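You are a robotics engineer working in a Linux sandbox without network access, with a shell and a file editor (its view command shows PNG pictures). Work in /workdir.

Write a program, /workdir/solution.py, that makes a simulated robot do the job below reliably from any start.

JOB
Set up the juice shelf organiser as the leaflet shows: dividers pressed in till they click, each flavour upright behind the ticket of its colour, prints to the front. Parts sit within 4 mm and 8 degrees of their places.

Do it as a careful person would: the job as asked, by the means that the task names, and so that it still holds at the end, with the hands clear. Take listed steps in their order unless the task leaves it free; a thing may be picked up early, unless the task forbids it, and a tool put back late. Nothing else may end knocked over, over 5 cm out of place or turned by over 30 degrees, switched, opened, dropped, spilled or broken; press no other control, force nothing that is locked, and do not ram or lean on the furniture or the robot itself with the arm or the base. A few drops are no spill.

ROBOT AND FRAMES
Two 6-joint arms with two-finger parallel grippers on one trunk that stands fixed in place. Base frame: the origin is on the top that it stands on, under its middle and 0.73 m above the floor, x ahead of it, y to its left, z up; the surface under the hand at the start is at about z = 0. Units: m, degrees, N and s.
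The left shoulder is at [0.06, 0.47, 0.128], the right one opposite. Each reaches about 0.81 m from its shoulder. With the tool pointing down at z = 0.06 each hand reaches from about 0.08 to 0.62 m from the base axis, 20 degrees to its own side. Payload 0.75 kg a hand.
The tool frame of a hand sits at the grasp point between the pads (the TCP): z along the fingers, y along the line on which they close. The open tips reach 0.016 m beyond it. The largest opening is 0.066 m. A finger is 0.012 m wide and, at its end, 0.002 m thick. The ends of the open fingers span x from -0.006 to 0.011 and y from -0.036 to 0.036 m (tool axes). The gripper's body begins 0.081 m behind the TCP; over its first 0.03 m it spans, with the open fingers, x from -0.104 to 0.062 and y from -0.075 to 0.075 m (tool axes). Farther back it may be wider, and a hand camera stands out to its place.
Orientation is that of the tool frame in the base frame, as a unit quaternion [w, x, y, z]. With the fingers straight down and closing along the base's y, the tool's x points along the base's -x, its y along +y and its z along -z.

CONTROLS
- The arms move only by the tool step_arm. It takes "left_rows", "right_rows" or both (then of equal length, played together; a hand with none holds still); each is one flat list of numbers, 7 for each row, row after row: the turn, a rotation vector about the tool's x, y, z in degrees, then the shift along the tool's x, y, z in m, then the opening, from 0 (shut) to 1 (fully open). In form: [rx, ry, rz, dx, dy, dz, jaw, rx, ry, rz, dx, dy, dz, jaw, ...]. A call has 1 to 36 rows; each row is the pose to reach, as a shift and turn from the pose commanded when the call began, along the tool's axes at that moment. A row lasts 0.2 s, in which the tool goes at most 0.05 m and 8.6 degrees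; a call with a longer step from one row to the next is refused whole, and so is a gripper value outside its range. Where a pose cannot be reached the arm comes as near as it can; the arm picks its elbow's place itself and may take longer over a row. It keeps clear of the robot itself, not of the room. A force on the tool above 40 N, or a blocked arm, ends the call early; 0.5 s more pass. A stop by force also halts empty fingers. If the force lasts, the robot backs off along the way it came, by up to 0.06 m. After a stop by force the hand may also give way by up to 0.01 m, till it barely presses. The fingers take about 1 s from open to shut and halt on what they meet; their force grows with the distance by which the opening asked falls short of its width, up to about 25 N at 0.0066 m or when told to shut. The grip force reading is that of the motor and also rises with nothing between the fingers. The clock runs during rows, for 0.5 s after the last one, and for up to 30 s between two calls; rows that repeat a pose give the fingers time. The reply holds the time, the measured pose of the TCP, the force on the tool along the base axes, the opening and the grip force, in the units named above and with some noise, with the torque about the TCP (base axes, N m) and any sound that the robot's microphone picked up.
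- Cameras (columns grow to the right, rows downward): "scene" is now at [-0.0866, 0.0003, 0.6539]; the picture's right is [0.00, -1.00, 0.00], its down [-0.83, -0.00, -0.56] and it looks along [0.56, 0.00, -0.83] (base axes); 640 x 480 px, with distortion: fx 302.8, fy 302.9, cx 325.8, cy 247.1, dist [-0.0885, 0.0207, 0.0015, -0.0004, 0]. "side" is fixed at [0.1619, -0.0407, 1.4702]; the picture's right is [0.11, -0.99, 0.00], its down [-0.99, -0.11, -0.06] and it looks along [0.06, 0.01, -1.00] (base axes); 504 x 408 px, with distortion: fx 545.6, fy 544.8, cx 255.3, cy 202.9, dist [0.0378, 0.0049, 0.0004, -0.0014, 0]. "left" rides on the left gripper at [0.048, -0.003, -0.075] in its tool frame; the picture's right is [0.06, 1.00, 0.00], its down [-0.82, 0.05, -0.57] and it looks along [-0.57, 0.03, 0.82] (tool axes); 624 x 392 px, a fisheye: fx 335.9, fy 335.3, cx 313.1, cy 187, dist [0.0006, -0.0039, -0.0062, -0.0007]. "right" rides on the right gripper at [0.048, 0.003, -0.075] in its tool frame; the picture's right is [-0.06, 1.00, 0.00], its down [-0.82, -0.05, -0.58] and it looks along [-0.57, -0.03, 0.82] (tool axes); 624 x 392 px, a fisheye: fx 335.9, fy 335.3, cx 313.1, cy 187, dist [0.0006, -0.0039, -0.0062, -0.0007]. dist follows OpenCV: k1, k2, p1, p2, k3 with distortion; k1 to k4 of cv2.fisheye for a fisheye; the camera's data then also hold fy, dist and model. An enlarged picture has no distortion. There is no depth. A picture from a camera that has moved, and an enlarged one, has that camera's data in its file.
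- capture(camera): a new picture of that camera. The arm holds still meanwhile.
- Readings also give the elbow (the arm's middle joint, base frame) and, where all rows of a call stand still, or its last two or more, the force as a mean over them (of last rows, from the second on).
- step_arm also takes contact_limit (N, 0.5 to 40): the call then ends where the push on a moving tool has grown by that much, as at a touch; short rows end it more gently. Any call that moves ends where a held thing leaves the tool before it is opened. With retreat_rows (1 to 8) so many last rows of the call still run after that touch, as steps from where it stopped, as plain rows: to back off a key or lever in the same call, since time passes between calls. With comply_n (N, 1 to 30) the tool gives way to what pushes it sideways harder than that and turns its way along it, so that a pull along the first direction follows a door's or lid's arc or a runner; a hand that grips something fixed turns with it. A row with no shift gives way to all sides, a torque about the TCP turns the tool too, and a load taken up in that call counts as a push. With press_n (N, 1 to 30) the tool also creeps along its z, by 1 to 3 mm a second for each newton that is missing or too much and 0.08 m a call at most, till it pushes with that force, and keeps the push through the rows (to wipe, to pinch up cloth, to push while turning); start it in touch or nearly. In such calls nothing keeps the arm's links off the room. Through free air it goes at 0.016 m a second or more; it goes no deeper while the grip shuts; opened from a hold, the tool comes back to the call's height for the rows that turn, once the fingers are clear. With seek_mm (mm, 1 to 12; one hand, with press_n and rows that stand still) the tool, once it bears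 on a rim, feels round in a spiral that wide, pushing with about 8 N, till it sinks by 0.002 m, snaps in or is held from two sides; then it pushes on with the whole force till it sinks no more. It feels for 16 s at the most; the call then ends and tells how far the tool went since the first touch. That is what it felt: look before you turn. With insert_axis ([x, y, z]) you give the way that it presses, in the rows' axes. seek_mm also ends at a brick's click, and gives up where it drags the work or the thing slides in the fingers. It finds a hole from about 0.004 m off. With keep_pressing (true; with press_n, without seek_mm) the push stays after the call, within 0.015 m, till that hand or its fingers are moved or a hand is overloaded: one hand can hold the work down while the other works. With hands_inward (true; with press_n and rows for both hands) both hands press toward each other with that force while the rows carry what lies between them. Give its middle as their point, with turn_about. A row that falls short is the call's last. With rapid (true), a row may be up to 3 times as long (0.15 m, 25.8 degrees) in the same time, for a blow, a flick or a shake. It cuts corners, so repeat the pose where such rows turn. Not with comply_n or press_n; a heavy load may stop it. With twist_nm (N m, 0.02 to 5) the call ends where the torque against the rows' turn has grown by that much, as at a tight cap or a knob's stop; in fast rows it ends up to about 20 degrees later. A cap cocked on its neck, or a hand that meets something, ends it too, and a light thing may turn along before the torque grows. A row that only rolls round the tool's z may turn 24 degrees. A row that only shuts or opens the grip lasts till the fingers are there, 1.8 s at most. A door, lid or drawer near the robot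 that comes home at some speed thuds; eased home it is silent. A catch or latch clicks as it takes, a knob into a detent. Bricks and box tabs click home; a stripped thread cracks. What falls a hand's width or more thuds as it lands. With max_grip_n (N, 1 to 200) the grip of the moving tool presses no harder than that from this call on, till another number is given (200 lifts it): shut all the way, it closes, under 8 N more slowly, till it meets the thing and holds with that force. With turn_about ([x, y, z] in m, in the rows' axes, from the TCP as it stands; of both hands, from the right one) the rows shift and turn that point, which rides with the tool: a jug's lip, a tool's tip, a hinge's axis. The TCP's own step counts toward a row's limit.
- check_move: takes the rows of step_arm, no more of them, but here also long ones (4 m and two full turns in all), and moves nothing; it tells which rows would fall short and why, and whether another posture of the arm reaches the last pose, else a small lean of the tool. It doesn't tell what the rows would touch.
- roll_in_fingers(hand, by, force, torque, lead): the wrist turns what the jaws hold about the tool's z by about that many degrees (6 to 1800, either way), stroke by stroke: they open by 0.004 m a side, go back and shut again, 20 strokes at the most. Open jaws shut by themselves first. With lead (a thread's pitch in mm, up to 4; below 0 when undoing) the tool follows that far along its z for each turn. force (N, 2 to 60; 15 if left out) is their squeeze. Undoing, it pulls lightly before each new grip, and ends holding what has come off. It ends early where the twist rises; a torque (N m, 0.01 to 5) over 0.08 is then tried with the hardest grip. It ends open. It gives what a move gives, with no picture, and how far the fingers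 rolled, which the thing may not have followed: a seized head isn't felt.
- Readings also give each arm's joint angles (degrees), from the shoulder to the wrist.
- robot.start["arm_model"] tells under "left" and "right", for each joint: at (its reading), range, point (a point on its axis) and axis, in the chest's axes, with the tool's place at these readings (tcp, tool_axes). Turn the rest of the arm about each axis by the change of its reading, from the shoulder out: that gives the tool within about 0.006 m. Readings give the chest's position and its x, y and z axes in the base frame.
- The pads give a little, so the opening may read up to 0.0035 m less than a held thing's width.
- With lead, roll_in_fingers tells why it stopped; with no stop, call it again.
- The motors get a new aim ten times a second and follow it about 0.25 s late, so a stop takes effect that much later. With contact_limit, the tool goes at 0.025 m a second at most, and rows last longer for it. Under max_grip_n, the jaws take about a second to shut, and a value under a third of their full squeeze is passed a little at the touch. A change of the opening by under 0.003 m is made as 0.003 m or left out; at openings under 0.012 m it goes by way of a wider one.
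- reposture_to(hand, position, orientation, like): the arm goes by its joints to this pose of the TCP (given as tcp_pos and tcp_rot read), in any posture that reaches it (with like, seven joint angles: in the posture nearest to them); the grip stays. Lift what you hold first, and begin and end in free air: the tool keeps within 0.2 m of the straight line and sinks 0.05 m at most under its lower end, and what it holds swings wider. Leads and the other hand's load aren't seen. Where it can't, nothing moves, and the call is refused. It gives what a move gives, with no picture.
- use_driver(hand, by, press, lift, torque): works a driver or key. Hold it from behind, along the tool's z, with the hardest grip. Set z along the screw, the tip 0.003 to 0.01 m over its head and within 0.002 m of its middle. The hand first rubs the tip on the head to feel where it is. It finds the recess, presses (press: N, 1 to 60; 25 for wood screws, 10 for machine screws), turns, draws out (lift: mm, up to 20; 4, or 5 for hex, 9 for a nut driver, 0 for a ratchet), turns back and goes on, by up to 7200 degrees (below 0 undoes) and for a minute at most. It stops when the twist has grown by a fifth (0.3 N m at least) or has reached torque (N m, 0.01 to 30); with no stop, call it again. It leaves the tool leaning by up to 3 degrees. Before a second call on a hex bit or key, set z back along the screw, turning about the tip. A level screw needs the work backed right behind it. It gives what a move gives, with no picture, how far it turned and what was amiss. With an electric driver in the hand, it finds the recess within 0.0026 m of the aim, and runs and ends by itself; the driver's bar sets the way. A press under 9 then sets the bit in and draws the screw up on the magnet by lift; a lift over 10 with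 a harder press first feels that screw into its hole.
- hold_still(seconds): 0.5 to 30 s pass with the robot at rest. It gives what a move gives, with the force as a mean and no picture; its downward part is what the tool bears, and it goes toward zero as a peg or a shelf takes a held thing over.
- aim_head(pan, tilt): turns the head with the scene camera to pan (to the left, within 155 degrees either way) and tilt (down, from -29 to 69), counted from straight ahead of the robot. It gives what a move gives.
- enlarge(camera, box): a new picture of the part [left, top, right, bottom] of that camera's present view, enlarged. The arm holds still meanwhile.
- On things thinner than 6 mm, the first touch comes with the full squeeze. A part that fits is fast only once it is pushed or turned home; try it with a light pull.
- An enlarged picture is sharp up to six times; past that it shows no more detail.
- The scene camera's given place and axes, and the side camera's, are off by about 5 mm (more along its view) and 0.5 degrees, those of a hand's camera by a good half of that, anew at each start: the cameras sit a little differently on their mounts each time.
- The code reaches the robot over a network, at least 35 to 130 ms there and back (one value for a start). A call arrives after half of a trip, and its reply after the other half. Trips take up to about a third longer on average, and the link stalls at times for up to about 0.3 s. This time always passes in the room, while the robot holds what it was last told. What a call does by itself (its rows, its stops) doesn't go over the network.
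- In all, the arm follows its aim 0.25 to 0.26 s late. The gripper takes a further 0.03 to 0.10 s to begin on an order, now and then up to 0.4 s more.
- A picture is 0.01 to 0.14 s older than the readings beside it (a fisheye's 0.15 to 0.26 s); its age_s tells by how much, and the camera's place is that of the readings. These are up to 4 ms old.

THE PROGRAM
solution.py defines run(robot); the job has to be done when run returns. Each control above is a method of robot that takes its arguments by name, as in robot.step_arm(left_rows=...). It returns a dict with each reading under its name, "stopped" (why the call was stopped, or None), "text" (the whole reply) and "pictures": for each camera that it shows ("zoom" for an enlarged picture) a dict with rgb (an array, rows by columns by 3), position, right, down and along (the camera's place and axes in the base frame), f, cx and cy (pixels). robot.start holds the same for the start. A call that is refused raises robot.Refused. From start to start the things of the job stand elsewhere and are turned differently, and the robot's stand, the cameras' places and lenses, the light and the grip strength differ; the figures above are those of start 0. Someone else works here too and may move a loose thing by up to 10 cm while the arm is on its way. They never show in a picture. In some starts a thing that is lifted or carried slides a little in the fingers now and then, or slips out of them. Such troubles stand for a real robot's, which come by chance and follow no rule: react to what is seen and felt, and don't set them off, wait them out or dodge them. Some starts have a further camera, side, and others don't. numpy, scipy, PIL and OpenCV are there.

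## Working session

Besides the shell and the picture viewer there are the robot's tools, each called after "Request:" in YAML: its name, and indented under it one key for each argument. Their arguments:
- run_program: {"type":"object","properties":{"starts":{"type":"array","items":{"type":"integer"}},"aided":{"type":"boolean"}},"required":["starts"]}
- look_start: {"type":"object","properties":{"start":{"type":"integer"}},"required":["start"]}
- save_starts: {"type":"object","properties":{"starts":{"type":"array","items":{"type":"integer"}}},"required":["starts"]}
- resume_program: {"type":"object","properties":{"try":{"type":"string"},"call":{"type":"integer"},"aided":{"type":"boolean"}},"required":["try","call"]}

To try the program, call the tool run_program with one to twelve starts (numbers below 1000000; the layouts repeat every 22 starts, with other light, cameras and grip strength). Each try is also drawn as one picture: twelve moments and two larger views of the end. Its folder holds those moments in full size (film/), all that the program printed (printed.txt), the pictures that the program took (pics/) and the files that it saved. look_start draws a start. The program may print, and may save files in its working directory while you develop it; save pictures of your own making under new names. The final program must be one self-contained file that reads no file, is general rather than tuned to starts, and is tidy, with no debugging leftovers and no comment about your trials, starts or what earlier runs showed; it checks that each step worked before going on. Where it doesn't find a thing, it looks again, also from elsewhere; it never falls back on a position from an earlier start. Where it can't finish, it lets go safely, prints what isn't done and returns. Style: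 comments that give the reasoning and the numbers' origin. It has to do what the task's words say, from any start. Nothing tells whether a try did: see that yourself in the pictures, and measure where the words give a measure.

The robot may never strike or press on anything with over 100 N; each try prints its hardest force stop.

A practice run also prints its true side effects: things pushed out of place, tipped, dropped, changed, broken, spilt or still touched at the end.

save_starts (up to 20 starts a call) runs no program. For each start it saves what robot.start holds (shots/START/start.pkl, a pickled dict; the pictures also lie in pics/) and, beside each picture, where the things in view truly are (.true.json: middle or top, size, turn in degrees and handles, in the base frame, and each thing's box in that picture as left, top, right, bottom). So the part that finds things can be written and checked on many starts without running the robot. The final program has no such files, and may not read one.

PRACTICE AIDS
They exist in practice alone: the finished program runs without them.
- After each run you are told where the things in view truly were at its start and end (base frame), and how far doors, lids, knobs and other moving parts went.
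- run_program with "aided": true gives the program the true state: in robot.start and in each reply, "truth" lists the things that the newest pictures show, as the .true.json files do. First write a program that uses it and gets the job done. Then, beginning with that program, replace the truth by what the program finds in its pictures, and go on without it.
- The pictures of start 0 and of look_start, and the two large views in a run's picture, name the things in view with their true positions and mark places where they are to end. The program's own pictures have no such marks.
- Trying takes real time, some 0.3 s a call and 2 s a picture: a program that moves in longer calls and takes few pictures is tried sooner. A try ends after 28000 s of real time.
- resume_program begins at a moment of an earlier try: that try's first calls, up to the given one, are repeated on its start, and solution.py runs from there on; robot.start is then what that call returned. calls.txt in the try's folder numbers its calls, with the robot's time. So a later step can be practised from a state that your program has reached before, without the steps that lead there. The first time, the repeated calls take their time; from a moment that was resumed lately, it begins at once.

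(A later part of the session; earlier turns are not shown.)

```bash
cd /workdir && wc -l src/*.py && cat src/i_plan.py
```

```text
   106 src/a_math.py
   400 src/b_vision.py
   123 src/c_parts.py
   644 src/d_find.py
    58 src/e_clear.py
   305 src/f_arm.py
   100 src/g_route.py
   487 src/h_world.py
   382 src/i_plan.py
   546 src/j_work.py
  3151 total
# ------------------------------------------------------------------ grips

# The tool's pose in the thing's frame, the width between the pads, how much less good it is than the best,
# and whether the thing may be set into the deck with it.
Grip = collections.namedtuple("Grip", "tool width cost final")
# How a hand gets to a thing and away with it: its opening, how far it backs off empty, the shifts that lift the
# thing clear, and how tight all that is.
Access = collections.namedtuple("Access", "opening back lifts cost")
Move = collections.namedtuple("Move", "cost arm body grip goal access")

# Where each part can be pinched: the point (mm), the closing axis, the width (mm), the cost, and whether final.
# All but the first of a plate's are for when it has fallen; a ticket's two widths, 46 and 50, may then be mixed up.
PINCHES = {
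    CARTON: [((0, 0, 99), EX, 46.5, 0, True), ((0, 0, 99), EY, 37, 0.3, False)] +
            [((0, 0, z), axis, width, cost, False) for z, cost in ((64, 0.3), (54, 0.5), (22, 0.5))
             for axis, width in ((EX, 46), (EY, 37))],
    STOP: [((0, -12, 62), EY, 4, 0, True), ((0, -12, 65), EY, 4, 0.1, True),
           ((0, -12, 60), EX, 36, 0.4, True), ((0, -3, 25), EX, 6, 0.5, True)] +
          [((x, -12, 62), EY, 4, 0.2, True) for x in (-8, 8)] +
          [((0, y, z), EX, 36, 0.7, True) for y in (-13.5, -10.2) for z in (60, 42)] +
          [((0, 0, 5), EX, 16, 1.0, False), ((0, 4, 13), EX, 36, 1.0, False), ((0, 0, 5), EY, 22, 1.0, False)],
    DIVIDER: [((0, 0, 35), EX, 4, 0, True)] +
             [((0, y, 26), axis, width, 0.5, False) for y in (-44, 44) for axis, width in ((EX, 4), (EZ, 52))],
    TICKET: [((0, 0, 32), EY, 4, 0, True)] + [((x, 0, z), EY, 4, 0.3, False) for x, z in ((0, 14), (-12, 23), (12, 23))] +
            [((0, 0, 23), axis, 48.5, 0.5, False) for axis in (EX, EZ)],
}
# A carton of 0.2 kg needs 2 N or so; a hard grip would dent it.
SQUEEZE = collections.defaultdict(lambda: 200, {CARTON: 9})
# A plate's edges are aimed at with the very tips, which keeps these 2 mm off the top if it lies flat.
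SHORT_OF_EDGES = 3 * MM


def by_edges(shape, width):
    return shape in PLATES and width > 10 * MM


def from_above(tool):
    """Whether a tool on an upright thing leans little enough to set that into the deck."""
    return tool[2, 2] < -math.cos(52 * DEG)


@functools.lru_cache(maxsize=None)
def grips(shape):
    """Each pinch from all round its closing axis, as far as the fingers and the palm stay clear of the thing.
    It is less good if they wouldn't when 2.5 mm too low."""
    found, thing = [], Pieces([Body(shape, np.eye(4))])
    for point, axis, width, cost, final in PINCHES[shape]:
        first = -EZ if axis[2] == 0 else -EX
        for y, angle in itertools.product((axis, -axis), np.radians(np.arange(0, 360, 10))):
            z = rot(axis * angle) @ first
            R = np.array([np.cross(y, z), y, z]).T
            tool = pose(R, np.array(point) * MM - R @ PADS - z * SHORT_OF_EDGES * by_edges(shape, width * MM))
            if min(thing.gap(hand_bodies(tool, (width + more) * MM)) for more in (2, 8)) > 0:
                tight = thing.gap(hand_bodies(shift(z=-2.5 * MM) @ tool, (width + 2) * MM)) < 0
                found.append(Grip(tool, width * MM, cost + 0.3 * tight, final and from_above(tool)))
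    return found


def stance_costs(arm, shape, poses, tools):
    """How awkward it is for an arm to have a thing at some poses with the tool at some poses on it, whatever is
    around; infinite where it can't be.  The two arrays are broadcast against each other."""
    tools = poses @ tools
    lean = np.arccos(np.clip(-tools[..., 2, 2], -1, 1))
    spare = np.minimum(arm.spare(tools), arm.spare(shift(z=0.035) @ tools))
    # Pads hardly resist a swing, so a carton has to hang under them or be held at its middle.
    lever = np.linalg.norm((tools @ np.r_[PADS, 1] - poses @ np.r_[shape.middle, 1])[..., :2], axis=-1)
    possible = (lean < 72 * DEG) & (spare > 0) & ((lever < 11 * MM) | (shape is not CARTON))
    short = (shape is CARTON) * (arm.spare(shift(z=TALLEST) @ tools) < 0)  # it can't be lifted over another one
    return np.where(possible, lean_cost(lean) + 0.6 * np.maximum(0, 1 - spare / (15 * DEG)) + 0.35 * short, math.inf)


@functools.lru_cache(maxsize=None)
def airy_poses(shape):
    """Poses in all attitudes midway between the arms, in the head's view and well over the cartons."""
    return np.array([pose(R, place - R @ shape.middle) for R in turns_about_z(all_round(50), 20)
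                     for place in np.array([(0.24, 0, 0.23), (0.32, 0, 0.23)])])


def lean_cost(lean):
    return 0.6 * (lean / (45 * DEG)) ** 2


def access(space, body, grip, T, plays, reserve=0.0):
    """The Access to a thing at T, or None.  The fingers open by the best of the `plays` on each side.
    The arm has to have `reserve` metres of its reach left."""
    arm, tool, own = space.arm, T @ grip.tool, Pieces([body.at(T)])
    q, openings = arm.joints(tool), [min(FULL_OPENING, grip.width + 2 * play * MM) for play in plays]
    if q is None or space.gap(q, grip.width) < 0.2 * MM or space.arm_gap(q, openings[0]) < 4 * MM:
        return None

    def reached(pose_):
        there = arm.joints(shift(*reserve * unit((pose_ - arm.shoulder)[:3, 3])) @ pose_)
        return there is not None and np.abs(there - q).max() < 60 * DEG and space.arm_gap(there, openings[0]) > 4 * MM

    # A thing that has swung in the pads may seem to run into the fingers.
    grace = 2 * MM - min(0, own.gap(hand_bodies(tool, openings[-1])))
    room = [min(space.hand_gap(tool, w), (w - grip.width) / 2, own.gap(hand_bodies(tool, w)) + grace) for w in openings]
    opening, gap = next((w, r) for w, r in zip(openings, room) if r > max(room) - 0.4 * MM)
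    if gap < 0.2 * MM:
        return None
    for back in np.array([15, 30, 45, 60, 80, 100, 125]) * MM:
        there = tool @ shift(z=-back)
        free = min(space.hand_gap(there, opening), own.gap(hand_bodies(there, opening)) + grace)
        if free < min(gap, 2 * MM) - MM or not reached(there):
            return None
        if back > 0.04 and free > 11 * MM:
            break
    else:
        return None

    def gaps(offset):
        moved = shift(*offset)
        return space.things.each_gap(hand_bodies(moved @ tool, grip.width) + [body.at(moved @ T)])

    # Nothing may come nearer to the thing than it is to begin with, or than 2 mm, give or take 1 mm.
    floor = np.minimum(gaps(0 * EZ), 2 * MM) - MM
    sideways = [rot(EZ * (yaw_of(T) + k * math.pi / 2)) @ EX * 0.02 for k in range(4)]
    for up in np.array([14, 27, 40, 54, 75, 100, 135])[:, None] * MM * EZ:
        if (gaps(up) < floor).any() or not reached(shift(*up) @ tool):
            return None
        for lifts in [[up]] + [[up, up + step] for step in sideways] if up[2] > 0.02 else ():
            if gaps(lifts[-1]).min() > 11.5 * MM and (len(lifts) == 1 or (gaps(sum(lifts) / 2) >= floor).all() and
                                                      reached(shift(*lifts[-1]) @ tool)):
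                return Access(opening, back, lifts, 0.25 * max(0, 5 - gap / MM))
    return None


# ------------------------------------------------------------------ choosing moves

TAKING, LEAVING = (9, 6, 4, 2.5), (4, 2.5)  # mm of play on each side of a thing


class Planner:
    def __init__(self, world):
        self.world = world
        self.failures = collections.Counter()  # makes the next try a different one
        self.used_spots = collections.defaultdict(list)  # if a thing has to be set aside again, that spot was no good

    def toll(self, body, grip, way):
        """The cost of getting to a thing.  A cloth gives way to the hand, but may then get between the fingers."""
        return way.cost + 100 * self.world.depth_in_cloth(hand_bodies(body.T @ grip.tool, way.opening))

    def meets_cloth(self, move):
        return bool(move and move.access) and self.toll(move.body, move.grip, move.access) > move.access.cost + 0.5

    def best(self, bodies, goals, final, arms=None, without=()):
        """The best Move of one of the bodies to one of the goals (cost, pose), or None."""
        extras, poses = np.array([cost for cost, _ in goals]), np.reshape([T for _, T in goals], (-1, 4, 4))
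        takes = []
        for arm, body in itertools.product(arms or self.world.arms, bodies if goals else ()):
            choices = [grip for grip in ([arm.grip] if arm.held else grips(body.shape)) if grip.final or not final]
            if not choices or arm.held is not body and (arm.held or body not in self.world.things):
                continue
            tools, costs = np.array([grip.tool for grip in choices]), np.zeros(len(choices))
            if not arm.held:
                # Of equal grips, that is better which the hand is already turned for.
                turned = np.arccos(np.clip((np.sum(arm.T[:3, :3] * (body.T @ tools)[:, :3, :3], (1, 2)) - 1) / 2, -1, 1))
                costs = (stance_costs(arm, body.shape, body.T, tools) + 0.3 * np.minimum(1, turned / (30 * DEG)) +
                         [grip.cost + self.failures[body, id(grip)] for grip in choices])
            space = self.world.own_space(arm, body, *without)
            takes += [(costs[k] + extras + stance_costs(arm, body.shape, poses, tools[k]), space, body, choices[k])
                      for k in np.flatnonzero(costs < math.inf)]
        best, tried = Move(math.inf, *[None] * 5), 0
        for costs, space, body, grip in sorted(takes, key=lambda take: take[0].min()):
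            if costs.min() >= best.cost or tried > 50:
                break
            way = None if space.arm.held else access(space, body, grip, body.T, TAKING)
            if way or space.arm.held:
                # The thing may turn out to sit otherwise in the fingers, for which some reach is kept in hand.
                costs, tried, reserve = costs + (self.toll(body, grip, way) if way else 0), tried + 1, 7 * MM if way else 0
                for k in np.argsort(costs)[:12 if way else None]:
                    there = costs[k] < best.cost and access(space, body, grip, poses[k], LEAVING, reserve)
                    if there and costs[k] + there.cost < best.cost:
                        best = Move(costs[k] + there.cost, space.arm, body, grip, poses[k], way)
        return best if best.arm else None

    def free_poses(self, body, ups, kept_clear):
        """Poses of a thing, each with a cost, that have room around them and lie wholly on the top or on one plate."""
        world, taken = self.world, np.uint8(self.world.cloth > 0)
        pedestals = [arm.bodies()[0] for arm in world.arms]
        for other in world.bodies(body) + world.fixed + pedestals + self.used_spots[body] + list(kept_clear):
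            for k, solid in enumerate(other.shape.solids):
                hull = cv2.convexHull(np.round(cells_at(apply(other.T, solid.core))).astype(np.int32))
                if k == 0 and other in (world.tray, world.board):
                    cv2.polylines(taken, [hull], True, 1)
                else:
                    cv2.fillConvexPoly(taken, hull, 1)
        distances = cv2.distanceTransform(1 - taken, cv2.DIST_L2, 5) * CELL

        def room(points):
            return lookup(distances, cells_at(points)).min()

        # Both arms work well within these bounds.
        spots = sorted((15 * max(0, 0.08 - room((x, y))) + 1.5 * math.dist((x, y), body.middle[:2]), x, y)
                       for x, y in itertools.product(np.arange(0.12, 0.47, 0.01), np.arange(-0.38, 0.385, 0.01))
                       if room((x, y)) > 0.032 and
                       0.2 < min(math.dist((x, y), arm.shoulder[:2, 3]) for arm in world.arms) < 0.5)
        chosen, poses = [], []
        for cost, x, y in spots:
            if len(chosen) < 10 and all(math.dist((x, y), other) > 0.06 for other in chosen):
                chosen.append((x, y))
                for R in turns_about_z(ups, 30):
                    place = np.array([x, y, level_at((x, y), world.flats) - (body.shape.rim @ R[2]).min()])
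                    T = pose(R, place - R @ body.shape.middle * [1, 1, 0])
                    moved = apart(T, body.T)[0] > 0.02 or apart(T, body.T)[1] > 20 * DEG
                    if moved and room(apply(T, body.shape.rim[::5])) > 0.01:
                        poses.append((cost, T))
        return poses

    def raising_costs(self, body, poses):
        """How awkward it would be to stand a thing up again if it lay at each of some poses."""
        handy = [grip for grip in grips(body.shape) if grip.tool[2, 2] < -0.6]
        tools, spaces = np.array([grip.tool for grip in handy]), [self.world.own_space(arm, body) for arm in self.world.arms]
        own = [grip.cost + lean_cost(math.acos(min(1, -grip.tool[2, 2]))) for grip in handy]
        for T in poses:
            costs = np.array([own + stance_costs(space.arm, body.shape, T, tools) for space in spaces])
            costs[:, np.abs(tools[:, :3, 1] @ T[2, :3]) > 0.3] = math.inf  # one finger would have to get under it
            best = zip(*np.unravel_index(np.argsort(costs, axis=None)[:4], costs.shape))
            yield next((costs[a, k] for a, k in best if costs[a, k] < 2.5 and all(
                spaces[a].hand_gap(T @ tools[k] @ shift(z=-back), handy[k].width + 0.012) > 2 * MM
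                for back in (0, 0.05))), math.inf)

    def aside(self, body, kept_clear=(), without=(), arms=None):
        """A Move that stands a thing on a free spot, or failing that, lays it down so that it can be stood up.
        A plate can stand only in a slot; one that has fallen is just lifted, in any grip that can be had."""
        if body.fallen:
            return self.best([body], [(0, shift(z=0.06) @ body.T)], False, arms, without)
        if body.shape in PLATES:
            return self.best([body], [(0, T) for T in self.world.tray_slots(body.shape)], True, arms, without)
        move = self.best([body], self.free_poses(body, [EZ], kept_clear), False, arms, without)
        if move and not self.meets_cloth(move):
            return move
        goals = self.free_poses(body, face_ups(body.shape), kept_clear)
        costs = self.raising_costs(body, [T for _, T in goals])
        laid = self.best([body], [(a + b, T) for (a, T), b in zip(goals, costs) if b < math.inf], False, arms, without)
        return min(filter(None, (move, laid)), key=lambda move: move.cost, default=None)

    def pull(self, body, arms=None):
        """A Move that pulls a lying carton out by one end, for when the hand can't get at its middle, or None.
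        That end is raised by 12 mm, to clear the board's edge, and the other end trails."""
        moves, up, others = [], 12 * MM * EZ, Pieces(self.world.bodies(body, self.world.board) + self.world.fixed)
        for arm in arms or self.world.arms:
            space = self.world.own_space(arm, body)
            for grip in grips(CARTON):
                tool = body.T @ grip.tool
                end, lean = (apply(tool, PADS) - body.middle) * [1, 1, 0], math.acos(min(1, max(0, -tool[2, 2])))
                way = np.linalg.norm(end) > 0.03 and lean < 55 * DEG and access(space, body, grip, body.T, TAKING)
                for angle in (0, -25, 25) if way else ():
                    step = rot(EZ * angle * DEG) @ unit(end) * 0.06
                    path = [shift(*up + step * share) @ body.T for share in (0.3, 0.65, 1)]
                    if others.gap([body.at(T) for T in path]) > 0 and all(access(space, body, grip, T, TAKING) for T in path):
                        # A grip well clear of the guard, and one that the hand is turned for, will last through the next look.
                        cost = (self.toll(body, grip, way) + lean_cost(lean) + abs(angle) / 80 + self.failures[body, id(grip)] -
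                                40 * space.arm_gap(arm.joints(tool), way.opening) + min(0.5, apart(arm.T, tool)[1]))
                        moves.append(Move(cost, arm, body, grip, shift(*step) @ body.T, way._replace(lifts=[up, up + step])))
        return min(moves, key=lambda move: move.cost, default=None)

    def in_the_air(self, arm, poses, costs):
        """Of some poses with costs, the best few to which an arm can bring what it holds, and its joints for each."""
        costs, space = costs + stance_costs(arm, arm.held.shape, poses, arm.grip.tool), self.world.own_space(arm)
        for k in np.argsort(costs)[:8]:
            q = arm.joints(poses[k] @ arm.grip.tool) if costs[k] < math.inf else None
            if q is not None and space.gap(q, arm.opening, arm.load) > 0.02:
                yield costs[k], poses[k], q

    def handover(self, giver, goals):
        """A Move in which the other hand takes a held plate by its faces, at best so that it can go on to one of the
        goals (cost, pose), or None.  The Move's goal is where the hands meet."""
        world, body, taker, moves = self.world, giver.held, self.world.other(giver), []
        poses, extras, ends = airy_poses(body.shape), *(np.array(column) for column in zip(*goals))
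        way = Access(22 * MM, 0.075, [], 0)
        hand = Pieces([b for back in (0, 0.02, 0.05)
                       for b in hand_bodies(giver.grip.tool @ shift(z=-back), giver.opening + 0.012)])
        for grip in (grip for grip in grips(body.shape) if not by_edges(body.shape, grip.width)):
            gaps = [hand.gap(hand_bodies(grip.tool @ shift(z=-back), way.opening)) for back in (0, 0.03, way.back)]
            if min(gaps) < 3 * MM or gaps[-1] < 12 * MM:
                continue
            onward = extras + stance_costs(taker, body.shape, ends, grip.tool) if grip.final else []
            onward = next((onward[k] for k in np.argsort(onward) if onward[k] < 3 and
                           access(world.own_space(taker), body, grip, ends[k], LEAVING, 12 * MM)), 3)
            cost = onward + grip.cost + self.failures[body, id(grip)] + max(0, 1 - min(gaps) / (12 * MM))
            moves.append((cost + stance_costs(taker, body.shape, poses, grip.tool), grip))
        held = stance_costs(giver, body.shape, poses, giver.grip.tool)
        for costs, grip in sorted(moves, key=lambda move: (move[0] + held).min())[:20]:
            for cost, T, q in self.in_the_air(giver, poses, costs):
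                space = Space(taker, world.bodies() + world.fixed + giver.arm_bodies(q))
                path = [taker.joints(T @ grip.tool @ shift(z=-back)) for back in (-0.01, way.back + 0.01)]
                if all(there is not None and space.gap(there, way.opening) > 0.015 for there in path):
                    return Move(cost, taker, body, grip, T, way)
        return None

    @staticmethod
    def swept(move):
        """The hand and its load at steps of their way, where they take a thing and where they leave it."""
        bodies = []
        for T, step in itertools.product((move.body.T, move.goal), np.linspace(0, 0.06, 4)):
            bodies += hand_bodies(T @ move.grip.tool @ shift(z=-step), min(FULL_OPENING, move.grip.width + 8 * MM))
            bodies += [move.body.at(shift(z=step) @ T)]
        return bodies

    def burdens(self, body, loose):
        """The loose things that lie or lean on a body."""
        touching = Pieces([b for b in loose if b is not body]).near([body], 3 * MM)
        return [b for b in touching if unsteadiness(b, [f for f in self.world.flats if f is not body]) > 2 * MM]

    # -- the deck

    def ticket_reach(self, T):
        """How far the arm by the tray has to reach to the tickets' slots in a deck at T, while any are on the tray.
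        Leaning the hand doesn't help there, since it can lean only in the ticket's plane."""
        world = self.world
        if all(body.on is world.deck for body in world.things if body.shape is TICKET):
            return 0.0
        shoulder = min((arm.parts()[0][:2, 3] for arm in world.arms), key=lambda p: math.dist(p, world.tray.middle[:2]))
        return max(math.dist(shoulder, apply(T, (x * MM, -66 * MM, 0))[:2]) for x in LANES)

    def is_handy(self, T):
        return (0.19 < T[0, 3] < 0.255 and abs(T[1, 3]) < 0.055 and abs(math.sin(yaw_of(T))) < math.sin(17 * DEG) and
                self.ticket_reach(T) < 0.568)

    def work_places(self):
        """Poses of the deck, with costs, in which both arms reach all of it with the tool nearly upright: its long
        side points away from the robot, midway between the shoulders and as near as the head's post allows."""
        places = [(4 * abs(x - 0.22) + 8 * abs(y) + abs(yaw) / 40, flat_pose(x, y, 0, yaw * DEG + flip))
                  for x in (0.205, 0.22, 0.24) for y in (-0.04, -0.025, -0.012, 0, 0.012, 0.025, 0.04)
                  for yaw in (-12, 0, 12) for flip in (0, math.pi)]
        return [(cost + 8 * max(0, self.ticket_reach(T) - 0.52), T) for cost, T in places if self.ticket_reach(T) < 0.555]

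    def deck_way(self, loose):
        """The poses along which to slide the deck to a work place, and the loose things that are in the way."""
        world, start, options = self.world, self.world.deck.T, []
        riders = [b for b in world.things if b.on is world.deck and b not in loose]
        hard = Pieces(world.bodies(world.deck, *loose, *riders) + world.fixed)
        floor = np.minimum(hard.each_gap([world.deck]), 9 * MM) - 2 * MM
        for cost, goal in self.work_places():
            angle = wrap(yaw_of(goal) - yaw_of(start))
            for pivot in (None, goal[:2, 3], start[:2, 3], (0.22, -0.03), (0.22, 0.03), (0.27, 0), (0.32, 0)):
                turning = [] if pivot is None else [flat_pose(*pivot, 0, yaw_of(T)) for T in (start, goal)]
                way = [start, *turning, goal]
                length = sum(apart(a, b)[0] for a, b in zip(way, way[1:]))
                options.append((cost + 0.25 * abs(angle) + length, way))
        best = (math.inf, None, [])
        for cost, way in sorted(options, key=lambda o: o[0]):
            if cost >= best[0]:
                break
            poses = [nudge(a, between(a, b) * t) for a, b in zip(way, way[1:])
                     for t in np.linspace(0, 1, 2 + int((apart(a, b)[0] + 0.14 * apart(a, b)[1]) / 0.012))[1:]]
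            if all((hard.each_gap([world.deck.at(T)]) >= floor).all() for T in poses):
                met = Pieces(loose).near([world.deck.at(T) for T in [start] + poses], 12 * MM)
                if cost + 0.8 * len(met) < best[0]:
                    best = (cost + 0.8 * len(met), poses, met)
        return best[1:]

    def deck_grip(self, poses, loose):
        """An arm and a Grip for sliding the deck, and the loose things that are in the hand's way.
        The fingers go 9 mm into two of the sockets, or pinch a divider that has clicked in."""
        world, deck = self.world, self.world.deck
        choices = [Grip(shift(x * MM, 36 * MM, 10 * MM) @ turn(EX, lean * DEG) @ pointing_down(0, 0, 0, side * math.pi / 2) @
                        shift(*-PADS), 49.4 * MM, abs(lean) / 20, False)
                   for x in (-33, 33) for side in (-1, 1) for lean in (0, -10, 10, -20, 20)]
        options = [(arm, grip, None) for arm in world.arms for grip in choices]
        for body in world.things:
            if body.on is deck and body.shape is DIVIDER and body not in loose:
                options += [(arm, grip._replace(tool=inv(deck.T) @ body.T @ grip.tool, cost=1), body)
                            for arm in world.arms for grip in grips(DIVIDER) if grip.tool[2, 2] < -0.9]
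        found = []
        for arm, grip, handle in options:
            if arm.held:
                continue
            opening = grip.width + 7 * MM
            tools = [T @ grip.tool for T in [shift(z=0.05) @ deck.T, deck.T] + poses[::2] + [shift(z=0.05) @ poses[-1]]]
            path = [arm.joints(T) for T in tools]
            if any(q is None for q in path) or np.abs(np.diff(path, axis=0)).max() > 40 * DEG:
                continue
            riders = [b for b in world.things if b.on is deck and b not in loose]
            space = world.own_space(arm, deck, *loose, *riders)
            if (Pieces([b for b in riders if b is not handle]).gap(hand_bodies(tools[1], opening)) > MM and
                    all(space.gap(q, opening) > 3 * MM for q in path)):
                met = Pieces(loose).near([b for T in tools for b in hand_bodies(T, opening)], 8 * MM)
                spare = arm.spare(np.array(tools)).min()
                found.append((grip.cost + 2 * len(met) + max(0, 1 - spare / (20 * DEG)), arm, grip, met))
        return min(found, key=lambda f: f[0])[1:] if found else None
```

```bash
cd /workdir && cat src/j_work.py | head -330
```

```text
# ------------------------------------------------------------------ the job


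class Seat:
    """A place in the deck for one part.  Slots and sockets are `depth` deep.  The part is aimed `back` mm behind it."""

    def __init__(self, name, shape, tint, x, y, depth, back=0):
        self.name, self.shape, self.tint, self.depth, self.back = name, shape, tint, depth * MM, back * MM
        self.T = shift(x * MM, y * MM, (16 - depth) * MM)
        self.flips = (np.eye(4), turn(EZ, math.pi)) if shape is DIVIDER else (np.eye(4),)
        self.part = None

    def suits(self, body):
        return body.shape is self.shape and body.tint == self.tint

    def aims(self, deck):
        return [deck.T @ self.T @ shift(y=self.back) @ flip for flip in self.flips]

    def error(self, deck, body):
        """How far a part's middle or foot is from its place, and by how much it is turned."""
        ends = body.shape.middle * [0 * EZ, EZ]
        return min((np.linalg.norm(apply(T, ends) - apply(body.T, ends), axis=1).max(), apart(T, body.T)[1])
                   for T in (deck.T @ self.T @ flip for flip in self.flips))

    def holds(self, deck, body):
        """Whether a part is within the job's 4 mm and 8 degrees, less what the cameras may be off by."""
        distance, angle = self.error(deck, body)
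        return distance < 2.9 * MM and angle < 6 * DEG


def seats_for(lanes):
    """The leaflet's steps in their order.  Its rows of cartons are only 3 mm apart, so each is aimed a little away."""
    seats = [Seat("divider", DIVIDER, None, x, 0, 12) for x in SLOTS]
    seats += [Seat("back stop", STOP, "stop", x, 36, 10.5) for x in LANES]
    seats += [Seat(name + " ticket", TICKET, name, x, -66, 12) for x, name in zip(LANES, lanes)]
    return seats + [Seat(f"{row} {name} carton", CARTON, name, x, y, 0, back)
                    for row, y, back in (("back", -1, 0.6), ("front", -41, -0.3)) for x, name in zip(LANES, lanes)]


class Job:
    def __init__(self, world):
        self.world, self.planner, self.seats = world, Planner(world), seats_for(world.lanes)

    @property
    def loose(self):
        """The things that are neither in their seats nor in the tray's slots."""
        seated = [seat.part for seat in self.seats]
        return [b for b in self.world.things if b not in seated and not in_slot(b)]

    def to_do(self):
        for seat in self.seats:
            if seat.part not in self.world.things:
                seat.part = None
        return [seat for seat in self.seats if not seat.part]

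    # -- skills

    def take(self, move, choose):
        """Goes to a thing, looks at it, grips it and lifts it clear.  `choose` plans anew after the look."""
        world, arm, body = self.world, move.arm, move.body
        world.park(world.other(arm))
        seen_from_afar = False
        for _ in range(6):
            arm.jaw = move.access.opening / FULL_OPENING
            world.travel(arm, body.T @ move.grip.tool @ shift(z=-move.access.back))
            # From close by, a fold of cloth may hide a carton, and then the look from afar has to do.
            if not (world.look_at(arm, body) or seen_from_afar and body.shape is CARTON):
                if seen_from_afar or not (world.stand_off_from(body, [arm]) and world.look_at(arm, body)):
                    world.lose(body, mirage=True)
                    raise Trouble(f"the {body.name} isn't where it was")
                seen_from_afar = True
            move = choose(arm, body)
            if not move:
                return None
            tool = body.T @ move.grip.tool
            over = tool @ shift(z=-move.access.back)
            distance, angle = apart(arm.T, over)
            if distance < 0.022 and angle < 12 * DEG and not arm.is_barred(tool):
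                break
        else:
            raise Trouble(f"can't settle on a grip for the {body.name}")
        self.planner.failures[body, id(move.grip)] += 0.7
        body.misses += 1
        self.grip(arm, body, move.grip, move.access.opening, over)
        world.things.remove(body)
        body.fallen, body.misses = False, 0
        arm.way_out = [shift(*lift) @ arm.T for lift in move.access.lifts]
        self.come_out(arm)
        return move

    def grip(self, arm, body, grip, opening, over):
        tool = body.T @ grip.tool
        arm.jaw = opening / FULL_OPENING
        arm.go(over, speed=0.06)
        arm.way_out = [over]
        arm.edge_to(tool)
        if apart(arm.T, tool)[0] < 6 * MM:
            arm.settle(tool, 1.2 * MM)
        if apart(arm.T, tool)[0] > 3 * MM:
            raise Trouble(f"the fingers don't get to the {body.name}")
        if by_edges(body.shape, grip.width):  # on till the tips bear lightly on what it lies on
            arm.go(tool @ shift(z=SHORT_OF_EDGES + MM), speed=0.02, free=False, push=2)
        arm.fingers(0, SQUEEZE[body.shape])
        # The pads give, so the opening reads up to 3.5 mm less than the width.
        if not max(MM, grip.width - 5.5 * MM) < arm.opening < grip.width + 1.5 * MM:
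            arm.fingers(opening)
            raise Trouble(f"the fingers missed the {body.name}")
        # Closing has drawn the thing to the middle between the pads.
        off = apply(inv(tool), apply(arm.T, PADS)) - PADS
        arm.held, arm.grip = body, grip._replace(tool=grip.tool @ shift(off[0], 0, off[2]))

    @staticmethod
    def come_out(arm):
        way, arm.way_out = arm.way_out, []
        arm.go(*way, speed=0.06, free=False)

    def hover(self, arm, goals, flat):
        """Brings the held thing over one of the goals, which `goals()` gives as they are then believed to be,
        and measures there how it sits in the hand.  Returns that goal and its Access."""
        world, body, looked, doubts = self.world, arm.held, False, 0
        for _ in range(6):
            move = self.planner.best([body], [(0, T) for T in goals()], False, [arm])
            if not move:
                return None
            way = access(world.own_space(arm), body, arm.grip, move.goal, LEAVING)
            over = shift(*way.lifts[-1]) @ move.goal @ arm.grip.tool
            distance, angle = apart(arm.T, over)
            if distance > 8 * MM or angle > 4 * DEG or not looked:
                world.park(world.other(arm))
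                world.travel(arm, over)
            if looked and distance < 0.035 and angle < 8 * DEG:
                return move.goal, way
            views = [world.look(arm, flat)]
            if flat and body.shape is not TICKET:  # the head sees a ticket only edge on
                views += world.head_view(apply(arm.T, 0.03 * EZ), flat)
            # If the fingers hide too much of it, it is taken to sit as it was gripped; the rest goes by feel.
            # A carton is never so hidden, so it has to be put aside and looked at.
            seen = world.look_in_hand(arm, views) > 0.2
            doubts += not seen
            if doubts > 1 and flat and body.shape is CARTON:
                return None
            looked = seen or doubts > 1
        raise Trouble(f"the {body.name} doesn't come to rest over its place")

    @staticmethod
    def entry(arm, goal, depth):
        """The poses by which the held part goes from above its hole till it is half in.  The chamfers can't guide
        the ends of a plate, which would rather swing in the pads.  So one corner dips in first and is slid to the
        slot's end, and that brings the other corner over the other end."""
        if arm.held.shape is STOP:
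            return [goal @ shift(z=depth + z * MM) for z in (4, -6)]
        half = arm.held.shape.corners.max(0)[:2]
        along = np.eye(3)[half.argmax()]
        along = along * np.sign(goal[:3, :3] @ along @ (goal - arm.shoulder)[:3, 3] + 1e-9)
        corner = shift(*along * half.max())
        tipped = corner @ turn(np.cross(EZ, along), min(5 * DEG, 5 * MM / half.max())) @ inv(corner)
        # The cameras see a divider's ends less well than a ticket's: to about 3 mm rather than 1.7 mm.
        play, dip = MM + 0.03 * half.max(), 4 * MM + 0.025 * half.max()
        steps = ((-play, 4 * MM, tipped), (-play, -dip, tipped), (0.72 * play, -dip, tipped), (MM, -6 * MM, np.eye(4)))
        return [goal @ shift(*along * ahead + EZ * (depth + z)) @ T for ahead, z, T in steps]

    def insert(self, arm, goal, depth, clicks, offset):
        """Pushes the held part into a hole.  Returns whether it got to the bottom, or clicked if it has to.
        An arm that meets a rim is shoved outward, so it aims `offset` towards its shoulder, at the rim that guides."""
        inward = offset * unit((arm.shoulder - goal)[:3, 3] * [1, 1, 0])
        if arm.held.shape in PLATES:
            across = goal[:3, arm.held.shape.corners.max(0).argmin()]
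            inward = across * (across @ inward)
        mouth, *steps = [shift(*inward) @ T @ arm.grip.tool for T in self.entry(arm, goal, depth)]
        arm.edge_to(mouth)
        arm.settle(mouth)
        arm.clicked = False
        arm.go(*steps, speed=0.02, free=False, push=0)
        for newtons in (8, 15, None):  # the chamfer has to overcome the friction of the joints, or of the deck
            lag = arm.T[2, 3] - steps[-1][2, 3]
            if lag < 3 * MM:
                break
            if not newtons:
                return False
            arm.go(shift(z=lag - MM) @ steps[-1], speed=0.02, free=False, push=newtons)
        tool = goal @ arm.grip.tool
        for newtons in range(8, 57, 8) if clicks else (5, 12):
            arm.go(tool, speed=0.02, free=False, push=newtons)
            height = arm.T[2, 3] - tool[2, 3]
            # What stops over half way in will drop in by itself, or has slid down in the pads and is at the bottom.
            done = arm.clicked if clicks else height < (2 if newtons < 8 else 6) * MM
            # The catch is in the last 3 mm, so higher up it is jammed.  The robot stops by itself at 40 N.
            if done or newtons > 8 and height > 3.6 * MM or arm.reply[arm.hand + "_force"][2] > 30:
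                break
        arm.follow([arm.q], free=False)
        return done

    def set_down(self, arm, goal, flat):
        """Stands the held thing down, anew if it then is off its place.  Returns its pose, or None if it didn't get down."""
        tool, lead = goal @ arm.grip.tool, np.eye(4)
        if flat and (inv(flat.T) @ goal)[1, 3] < -0.02:
            # In the front row, the foot passes 4 mm behind the ticket's top edge, 34 mm up, and would ride over
            # that at a touch.  So it is swung 2 mm back, where it can only slide down the other carton's face.
            over = goal @ shift(0, 2 * MM, 40 * MM) @ turn(EX, 1.3 * DEG) @ arm.grip.tool
            arm.edge_to(over)
            arm.settle(over)
        arm.edge_to(shift(z=5 * MM) @ tool)
        for _ in range(4):
            arm.settle(shift(z=5 * MM) @ lead @ tool)
            for newtons in (2, 5):
                arm.go(lead @ tool, speed=0.02, free=False, push=newtons)
                # Without a flat thing to go by, the errors of the arm's model and of the grip add up.
                if arm.T[2, 3] < tool[2, 3] + (2 if flat else 6.5) * MM:
                    break
            else:
                return None
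            arm.follow([arm.q], free=False)
            if flat:  # the arm bends by a millimetre or two as it comes down and is rid of the weight
                was = flat.T
                if self.has_swung(arm, self.world.look(arm, flat)):
                    return None
                goal, tool = (flat.T @ inv(was) @ T for T in (goal, tool))
            off = (apply(arm.T, PADS) - apply(tool, PADS))[:2]
            if np.linalg.norm(off) < 1.6 * MM:
                break
            lead = shift(*-0.3 * off) @ lead
        return shift(*off) @ goal

    def has_swung(self, arm, view):
        """Whether the held carton has caught on something and no longer sits as it did.  Lifted, it will swing back."""
        grip = arm.grip
        share = self.world.look_in_hand(arm, [view])
        seen, arm.grip = arm.grip, grip
        return share < 0.15 or apart(seen.tool, grip.tool)[1] > 8 * DEG

    def let_go(self, arm, goal, way):
        body = arm.held
        body.T, arm.held = goal, None
        self.world.add(body)
        arm.way_out = [arm.T @ shift(z=-way.back)]
        arm.fingers(way.opening)
        self.come_out(arm)
        return body

    def put(self, arm, goals, flat=None, depth=0.0):
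        """Puts the held thing down, or into a hole of a flat thing.  Returns it, or None if there is no way to."""
        for offset in (0.7, 1.5, -0.5, 2.3):
            found = self.hover(arm, goals, flat)
            if not found:
                return None
            goal, way = found
            poses = [shift(*lift) @ goal @ arm.grip.tool for lift in way.lifts]
            arm.go(*poses[::-1], speed=0.05)
            arm.way_out = poses
            arm.settle(poses[0], 1.2 * MM)
            clicks = arm.held.shape is DIVIDER and flat is self.world.deck
            if not depth:
                goal = self.set_down(arm, goal, flat)
            if self.insert(arm, goal, depth, clicks, offset * MM) if depth else goal is not None:
                self.planner.failures.clear()
                return self.let_go(arm, goal, way)
            self.come_out(arm)
        arm.grip = arm.grip._replace(final=False)  # so that it is gripped anew
        raise Trouble(f"the {arm.held.name} doesn't go in")

    def pull_out(self, body):
        """Pulls a lying carton out of a tight place.  Returns whether there was a way to."""
        planned = body.shape is CARTON and body in self.world.things and self.planner.pull(body)
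        move = planned and self.take(planned, lambda arm, _: self.planner.pull(body, [arm]))
        if move:
            move.arm.go(shift(z=4 * MM) @ move.goal @ move.arm.grip.tool, speed=0.02, free=False)  # the board may be under it
            self.let_go(move.arm, move.goal, move.access)
        return bool(planned)

    def hand_over(self, giver):
        """Passes a plate to the other hand, for a better grip.  Returns whether there was a way to."""
        world, body = self.world, giver.held
        aims = next((seat.aims(world.deck) for seat in self.to_do() if seat.suits(body)), [])
        goals = [(0, T) for T in aims] + [(1, T) for T in world.tray_slots(body.shape)]
        world.park(world.other(giver))
        world.look_in_hand(giver, [world.look(giver)])
        move = self.planner.handover(giver, goals)
        if not move:
            return False
        taker, way = move.arm, move.access
        world.travel(giver, move.goal @ giver.grip.tool)
        body.T, taker.jaw = giver.T @ giver.load.T, way.opening / FULL_OPENING
        over = body.T @ move.grip.tool @ shift(z=-way.back)
        world.travel(taker, over)
        self.planner.failures[body, id(move.grip)] += 0.7
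        self.grip(taker, body, move.grip, way.opening, over)
        giver.held, giver.way_out, taker.way_out = None, [giver.T @ shift(z=-0.06)], []
        giver.fingers(giver.opening + 0.012)
        self.come_out(giver)
        world.park(giver)
        taker.fingers(0, SQUEEZE[body.shape])
        if taker.opening < MM:
            raise Trouble(f"the {body.name} has slipped between the hands")
        return True

    def show(self, arm):
        """Holds a ticket's front up to the head, whose picture tells which way round it is in the fingers."""
        world, poses = self.world, airy_poses(TICKET)
        away = (poses[:, :3, 1] * unit(world.head.rig.T[:3, 3] - poses[:, :3, 3])).sum(1)
        _, T, _ = next(self.planner.in_the_air(arm, poses, 4 * away), (None,) * 3)
        if T is None:
            raise Trouble(f"no way to read the {arm.held.name}")
        world.park(world.other(arm))
        world.travel(arm, T @ arm.grip.tool)
        seen = arm.held.at(arm.T @ arm.load.T)
        view = world.head.picture(seen.middle, 0.06)
        view.blockers, seen.unread = hand_bodies(arm.T, arm.opening), True
        starts = [view.T @ inv(camera) @ seen.T for camera in slide(view, [seen], [], 40, np.radians([-3, 0, 3]), count=3)]
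        best_of([view], seen, [seen.T] + starts, [], lambda b: [near_to(b, b.T, 3 * MM, 3 * DEG)])
        tool = seen.T @ arm.grip.tool
        read_ticket(view, seen, [])
        tool = inv(seen.T) @ tool
        arm.held.unread, arm.grip = seen.unread, arm.grip._replace(tool=tool, final=from_above(tool))

    def sight(self, arm, seat, body):
        """Fits a part that has been put into a seat, and returns the share of it that the cameras make out."""
        world, seated = self.world, inv(self.world.deck.T) @ body.T
        views = ([world.look(arm, world.deck)] if arm else []) + world.head_view(body.middle, world.deck)
        if not views:
            return 0
        aimed, others = world.deck.T @ seated, world.bodies(body)
        trial = body.at(aimed)
        if not seat.depth:
            starts = [aimed @ shift(x * MM, y * MM) for x, y in itertools.product((0, -3, 3), repeat=2)]
            spread = ((4 * MM, 4 * MM, 0.5 * MM), (0.5 * DEG, 0.5 * DEG, 4 * DEG))
            return best_of(views, body, starts, others, lambda b: [near_to(b, b.T, *spread)])
        # A hole holds a part to a fraction of a millimetre, unless it is only part way in, or only at one end.
        share, half = fit_in_hole(views, trial, aimed, others), body.shape.corners.max(0)[:2]
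        middle, across = shift(*body.shape.middle), np.eye(3)[half.argmin()]
        starts = [shift(z=z * MM) @ trial.T @ middle @ turn(across, side * z * MM / half.max()) @ inv(middle)
```

```bash
cd /workdir && cat src/j_work.py | tail -n +331
```

```text
                  for z in (0, 3, 6, 9, 12) for side in ((0, -1, 1) if 0 < z < 12 else (0,))]
        better = best_of(views, trial, starts, others, lambda b: [near_to(b, b.T, 3 * MM, 2 * DEG)])
        if better > max(0.3, share + 0.1) and not seat.holds(world.deck, trial):
            share, body.T = better, trial.T
        return share

    def check(self, seat, body, arm=None):
        """Counts a seat as filled if the part is seen in it: by the hand that let it go, or else from farther off."""
        world, deck, seated = self.world, self.world.deck, inv(self.world.deck.T) @ body.T
        enough = 0.35 if arm else 0.22  # less will do where the head has found it there as well
        near = (self.sight(arm, seat, body), inv(deck.T) @ body.T) if arm else (0, None)
        if near[0] < 0.45 or not seat.holds(deck, body):
            body.T = deck.T @ seated
            arm = world.stand_off_from(body)
            share = self.sight(arm, seat, body) if arm else 0
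            if seat.depth and near[0] > share:  # a carton shows better from afar, whatever the shares
                share, body.T = near[0], deck.T @ near[1]
            if share < enough:
                world.lose(body)
                raise Trouble(f"the {seat.name} didn't stay")
        if seat.holds(deck, body):
            seat.part, body.placed = body, True

    def inspect(self):
        """Has the head measure each carton again, since later moves may have pushed it.  A hand checks any in doubt."""
        for seat in self.seats[-6:]:
            body = seat.part
            if self.sight(None, seat, body) < 0.3 or seat.error(self.world.deck, body)[0] > 3.7 * MM:
                seat.part = None
                self.check(seat, body)

    # -- what to do next

    def set_aside(self, body, kept_clear=(), depth=0):
        """Stands a thing on a free spot, or first something that keeps it from being taken."""
        world, planner, others = self.world, self.planner, [b for b in self.loose if b is not body]
        kept_clear = [world.deck, *kept_clear]
        for burden in planner.burdens(body, others) if depth < 2 and body in world.things else ():
            if self.set_aside(burden, kept_clear, depth + 1):
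                return True
        move = planner.aside(body, kept_clear)
        tucked_in = planner.meets_cloth(move) and not planner.meets_cloth(planner.pull(body))
        if (tucked_in or body.misses % 2) and self.pull_out(body):  # a miss may mean a fold that the head can't see
            return True
        if not move and body.shape in PLATES and body not in world.things:
            return self.hand_over(next(arm for arm in world.arms if arm.held is body))
        if not move:
            move = depth < 2 and planner.aside(body, kept_clear, others)
            return bool(move) and self.make_way(move, others, kept_clear, depth + 1) or self.pull_out(body)
        if not move.arm.held:
            move = self.take(move, lambda arm, _: planner.aside(body, kept_clear, arms=[arm]))
        elif body.shape in PLATES:
            self.put(move.arm, lambda: world.tray_slots(body.shape), world.tray, 14 * MM)
        if move and body.shape not in PLATES:
            planner.used_spots[body].append(body.at(move.goal))
            self.put(move.arm, lambda: [move.goal])
        return True

    def make_way(self, move, loose, kept_clear=(), depth=0):
        """Sets aside one of the loose things that are in a move's way.  Returns whether it could."""
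        swept = self.planner.swept(move)
        met = self.planner.burdens(move.body, loose) + Pieces(loose).near(swept, 8 * MM)
        return any(self.set_aside(body, [*kept_clear, *swept], depth) for body in met)

    def fill(self, seat):
        """Makes one move towards filling a seat."""
        world, planner = self.world, self.planner
        for arm in world.arms:
            if arm.held and arm.held.unread and not by_edges(TICKET, arm.grip.width):
                return self.show(arm)
        held = [arm.held for arm in world.arms if arm.held]
        if not held and any(self.set_aside(body) for body in world.things if body.fallen):  # it may cover a slot
            return
        parts = held or [b for b in world.things if seat.suits(b) and all(b is not s.part for s in self.seats)]
        if not parts:
            raise Trouble(f"can't find the {seat.name}")
        for body in parts:
            # It may have been put there, and a mishap have kept it from being checked.
            if not held and not body.unread and seat.holds(world.deck, body):
                return self.check(seat, body)
        for later in self.seats[self.seats.index(seat):] if seat.shape is CARTON and not held else ():
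            if later.part and seat.suits(later.part):  # the front carton has to come out for the back one
                body, later.part = later.part, None
                return self.set_aside(body)

        def plan(bodies, **options):
            return planner.best(bodies, [(0, T) for T in seat.aims(world.deck)], True, **options)

        if seat.suits(parts[0]):
            move = plan([b for b in parts if b in held or not planner.burdens(b, self.loose)])
            if move:
                if (held or self.take(move, lambda arm, body: plan([body], arms=[arm]))) and not move.body.unread:
                    if self.put(move.arm, lambda: seat.aims(world.deck), world.deck, seat.depth):
                        self.check(seat, move.body, move.arm)
                    else:
                        self.set_aside(move.body)
                return
            move = plan(parts, without=self.loose)
            if move and not held and self.make_way(move, [b for b in self.loose if b is not move.body]):
                return
        for body in sorted(parts, key=lambda b: tilt_of(b.T) < 10 * DEG):
            if (held or body in self.loose) and self.set_aside(body):
                return
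        for body in parts if seat.shape is STOP and not held else ():  # it may be no back stop at all
            world.lose(body, mirage=True)
        raise Trouble(f"no way to take the {seat.name}")

    def bring_deck(self):
        """Makes one move towards having the deck where both arms reach all of it."""
        world, deck, loose = self.world, self.world.deck, self.loose
        poses, met = self.planner.deck_way(loose)
        hold = poses and self.planner.deck_grip(poses, loose)
        held = [arm.held for arm in world.arms if arm.held]
        if held and (not hold or met or hold[2]) and self.set_aside(held[0]):
            return
        if not hold:
            raise Trouble("no way to move the deck")
        arm, grip, more = hold
        if met + more:
            if not any(self.set_aside(body, [deck.at(T) for T in poses[::2]] + [deck.at(poses[-1])]) for body in met + more):
                raise Trouble("can't clear the way for the deck")
            return
        world.park(world.other(arm))
        arm.jaw = (grip.width + 7 * MM) / FULL_OPENING
        world.travel(arm, shift(z=0.05) @ deck.T @ grip.tool)
        world.look(arm, deck)
        self.grip(arm, deck, grip, arm.jaw * FULL_OPENING, shift(z=0.02) @ deck.T @ grip.tool)
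        arm.held = None
        try:
            path = [arm.joints(T @ grip.tool) for T in poses]
            if any(q is None for q in path):
                raise Trouble("the deck's way is out of reach")
            arm.follow(path, speed=0.05 if self.seats[-6].part else 0.08, free=False)
        finally:
            world.move_flat(deck, level_part(arm.T @ inv(grip.tool)))
            arm.follow([arm.q], free=False)
            arm.way_out = [shift(z=0.05) @ arm.T]
            arm.fingers(grip.width + 7 * MM)
        self.come_out(arm)
        world.survey()

    def recover(self):
        """Gets the hands into free air and looks at the whole table again."""
        world = self.world
        for arm in world.arms:
            if arm.held and (arm.opening < max(MM, arm.grip.width - 5.5 * MM) or "left the tool" in arm.reply["text"]):
                arm.held.T = arm.T @ inv(arm.grip.tool)
                world.missing.append(arm.held)
                arm.held = None
            if arm.way_out:
                self.come_out(arm)
        world.survey()

    def work(self):
        """Goes on till all is seen to be in place, or till 25 moves in a row, or 8 mishaps, have brought no progress."""
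        fewest, troubled = math.inf, False
        while True:
            if len(self.to_do()) < fewest:
                fewest, moves, troubles = len(self.to_do()), 0, 0
            if moves > 25 or troubles > 8:
                return
            moves += 1
            try:
                if troubled:
                    self.recover()
                troubled, seats = False, self.to_do()
                if not seats:
                    self.world.survey()
                    if not self.to_do():
                        self.inspect()
                    if not self.to_do():
                        return
                elif self.planner.is_handy(self.world.deck.T):
                    self.fill(seats[0])
                else:
                    self.bring_deck()
            except Exception as mishap:  # also a refused call, or a fit to a picture that shows nothing of use
                print(f"Looking again: {mishap}")
                troubled, troubles = True, troubles + 1

    def leave(self):
        """Puts down what is still held, at worst just as it hangs, and takes the hands away.
        A step that fails must not keep the next from being tried."""
        for arm in self.world.arms:
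                if arm.way_out:
                    self.come_out(arm)
                if arm.held and self.planner.aside(arm.held):
                    self.set_aside(arm.held)
                if arm.held:
                    ups = [(arm.T @ arm.load.T)[2, :3], -arm.grip.tool[:3, 2], *face_ups(arm.held.shape)]
                    spots = self.planner.free_poses(arm.held, ups, ())
                    self.put(arm, lambda: [T for _, T in spots])
                self.world.park(arm)


def run(robot):
    cv2.setNumThreads(1)
    # Tilted by 58 degrees, the head sees from the top's near edge to the leaflet's head.
    for pan, tilt in ((0, 58), (5, 56), (-5, 60), (0, 54)):
        try:
            world = World(robot, pan, tilt)
            world.get_ready()
            break
        except Exception as mishap:
            print(f"Looking again: {mishap}")
    else:
        print("Not done: the whole job, since its parts couldn't be made out.")
        return
    job = Job(world)
    job.work()
    job.leave()
    left = [seat.name for seat in job.to_do()]
    print("Not done: " + ", ".join(left) if left else "The organiser is set up.")
```

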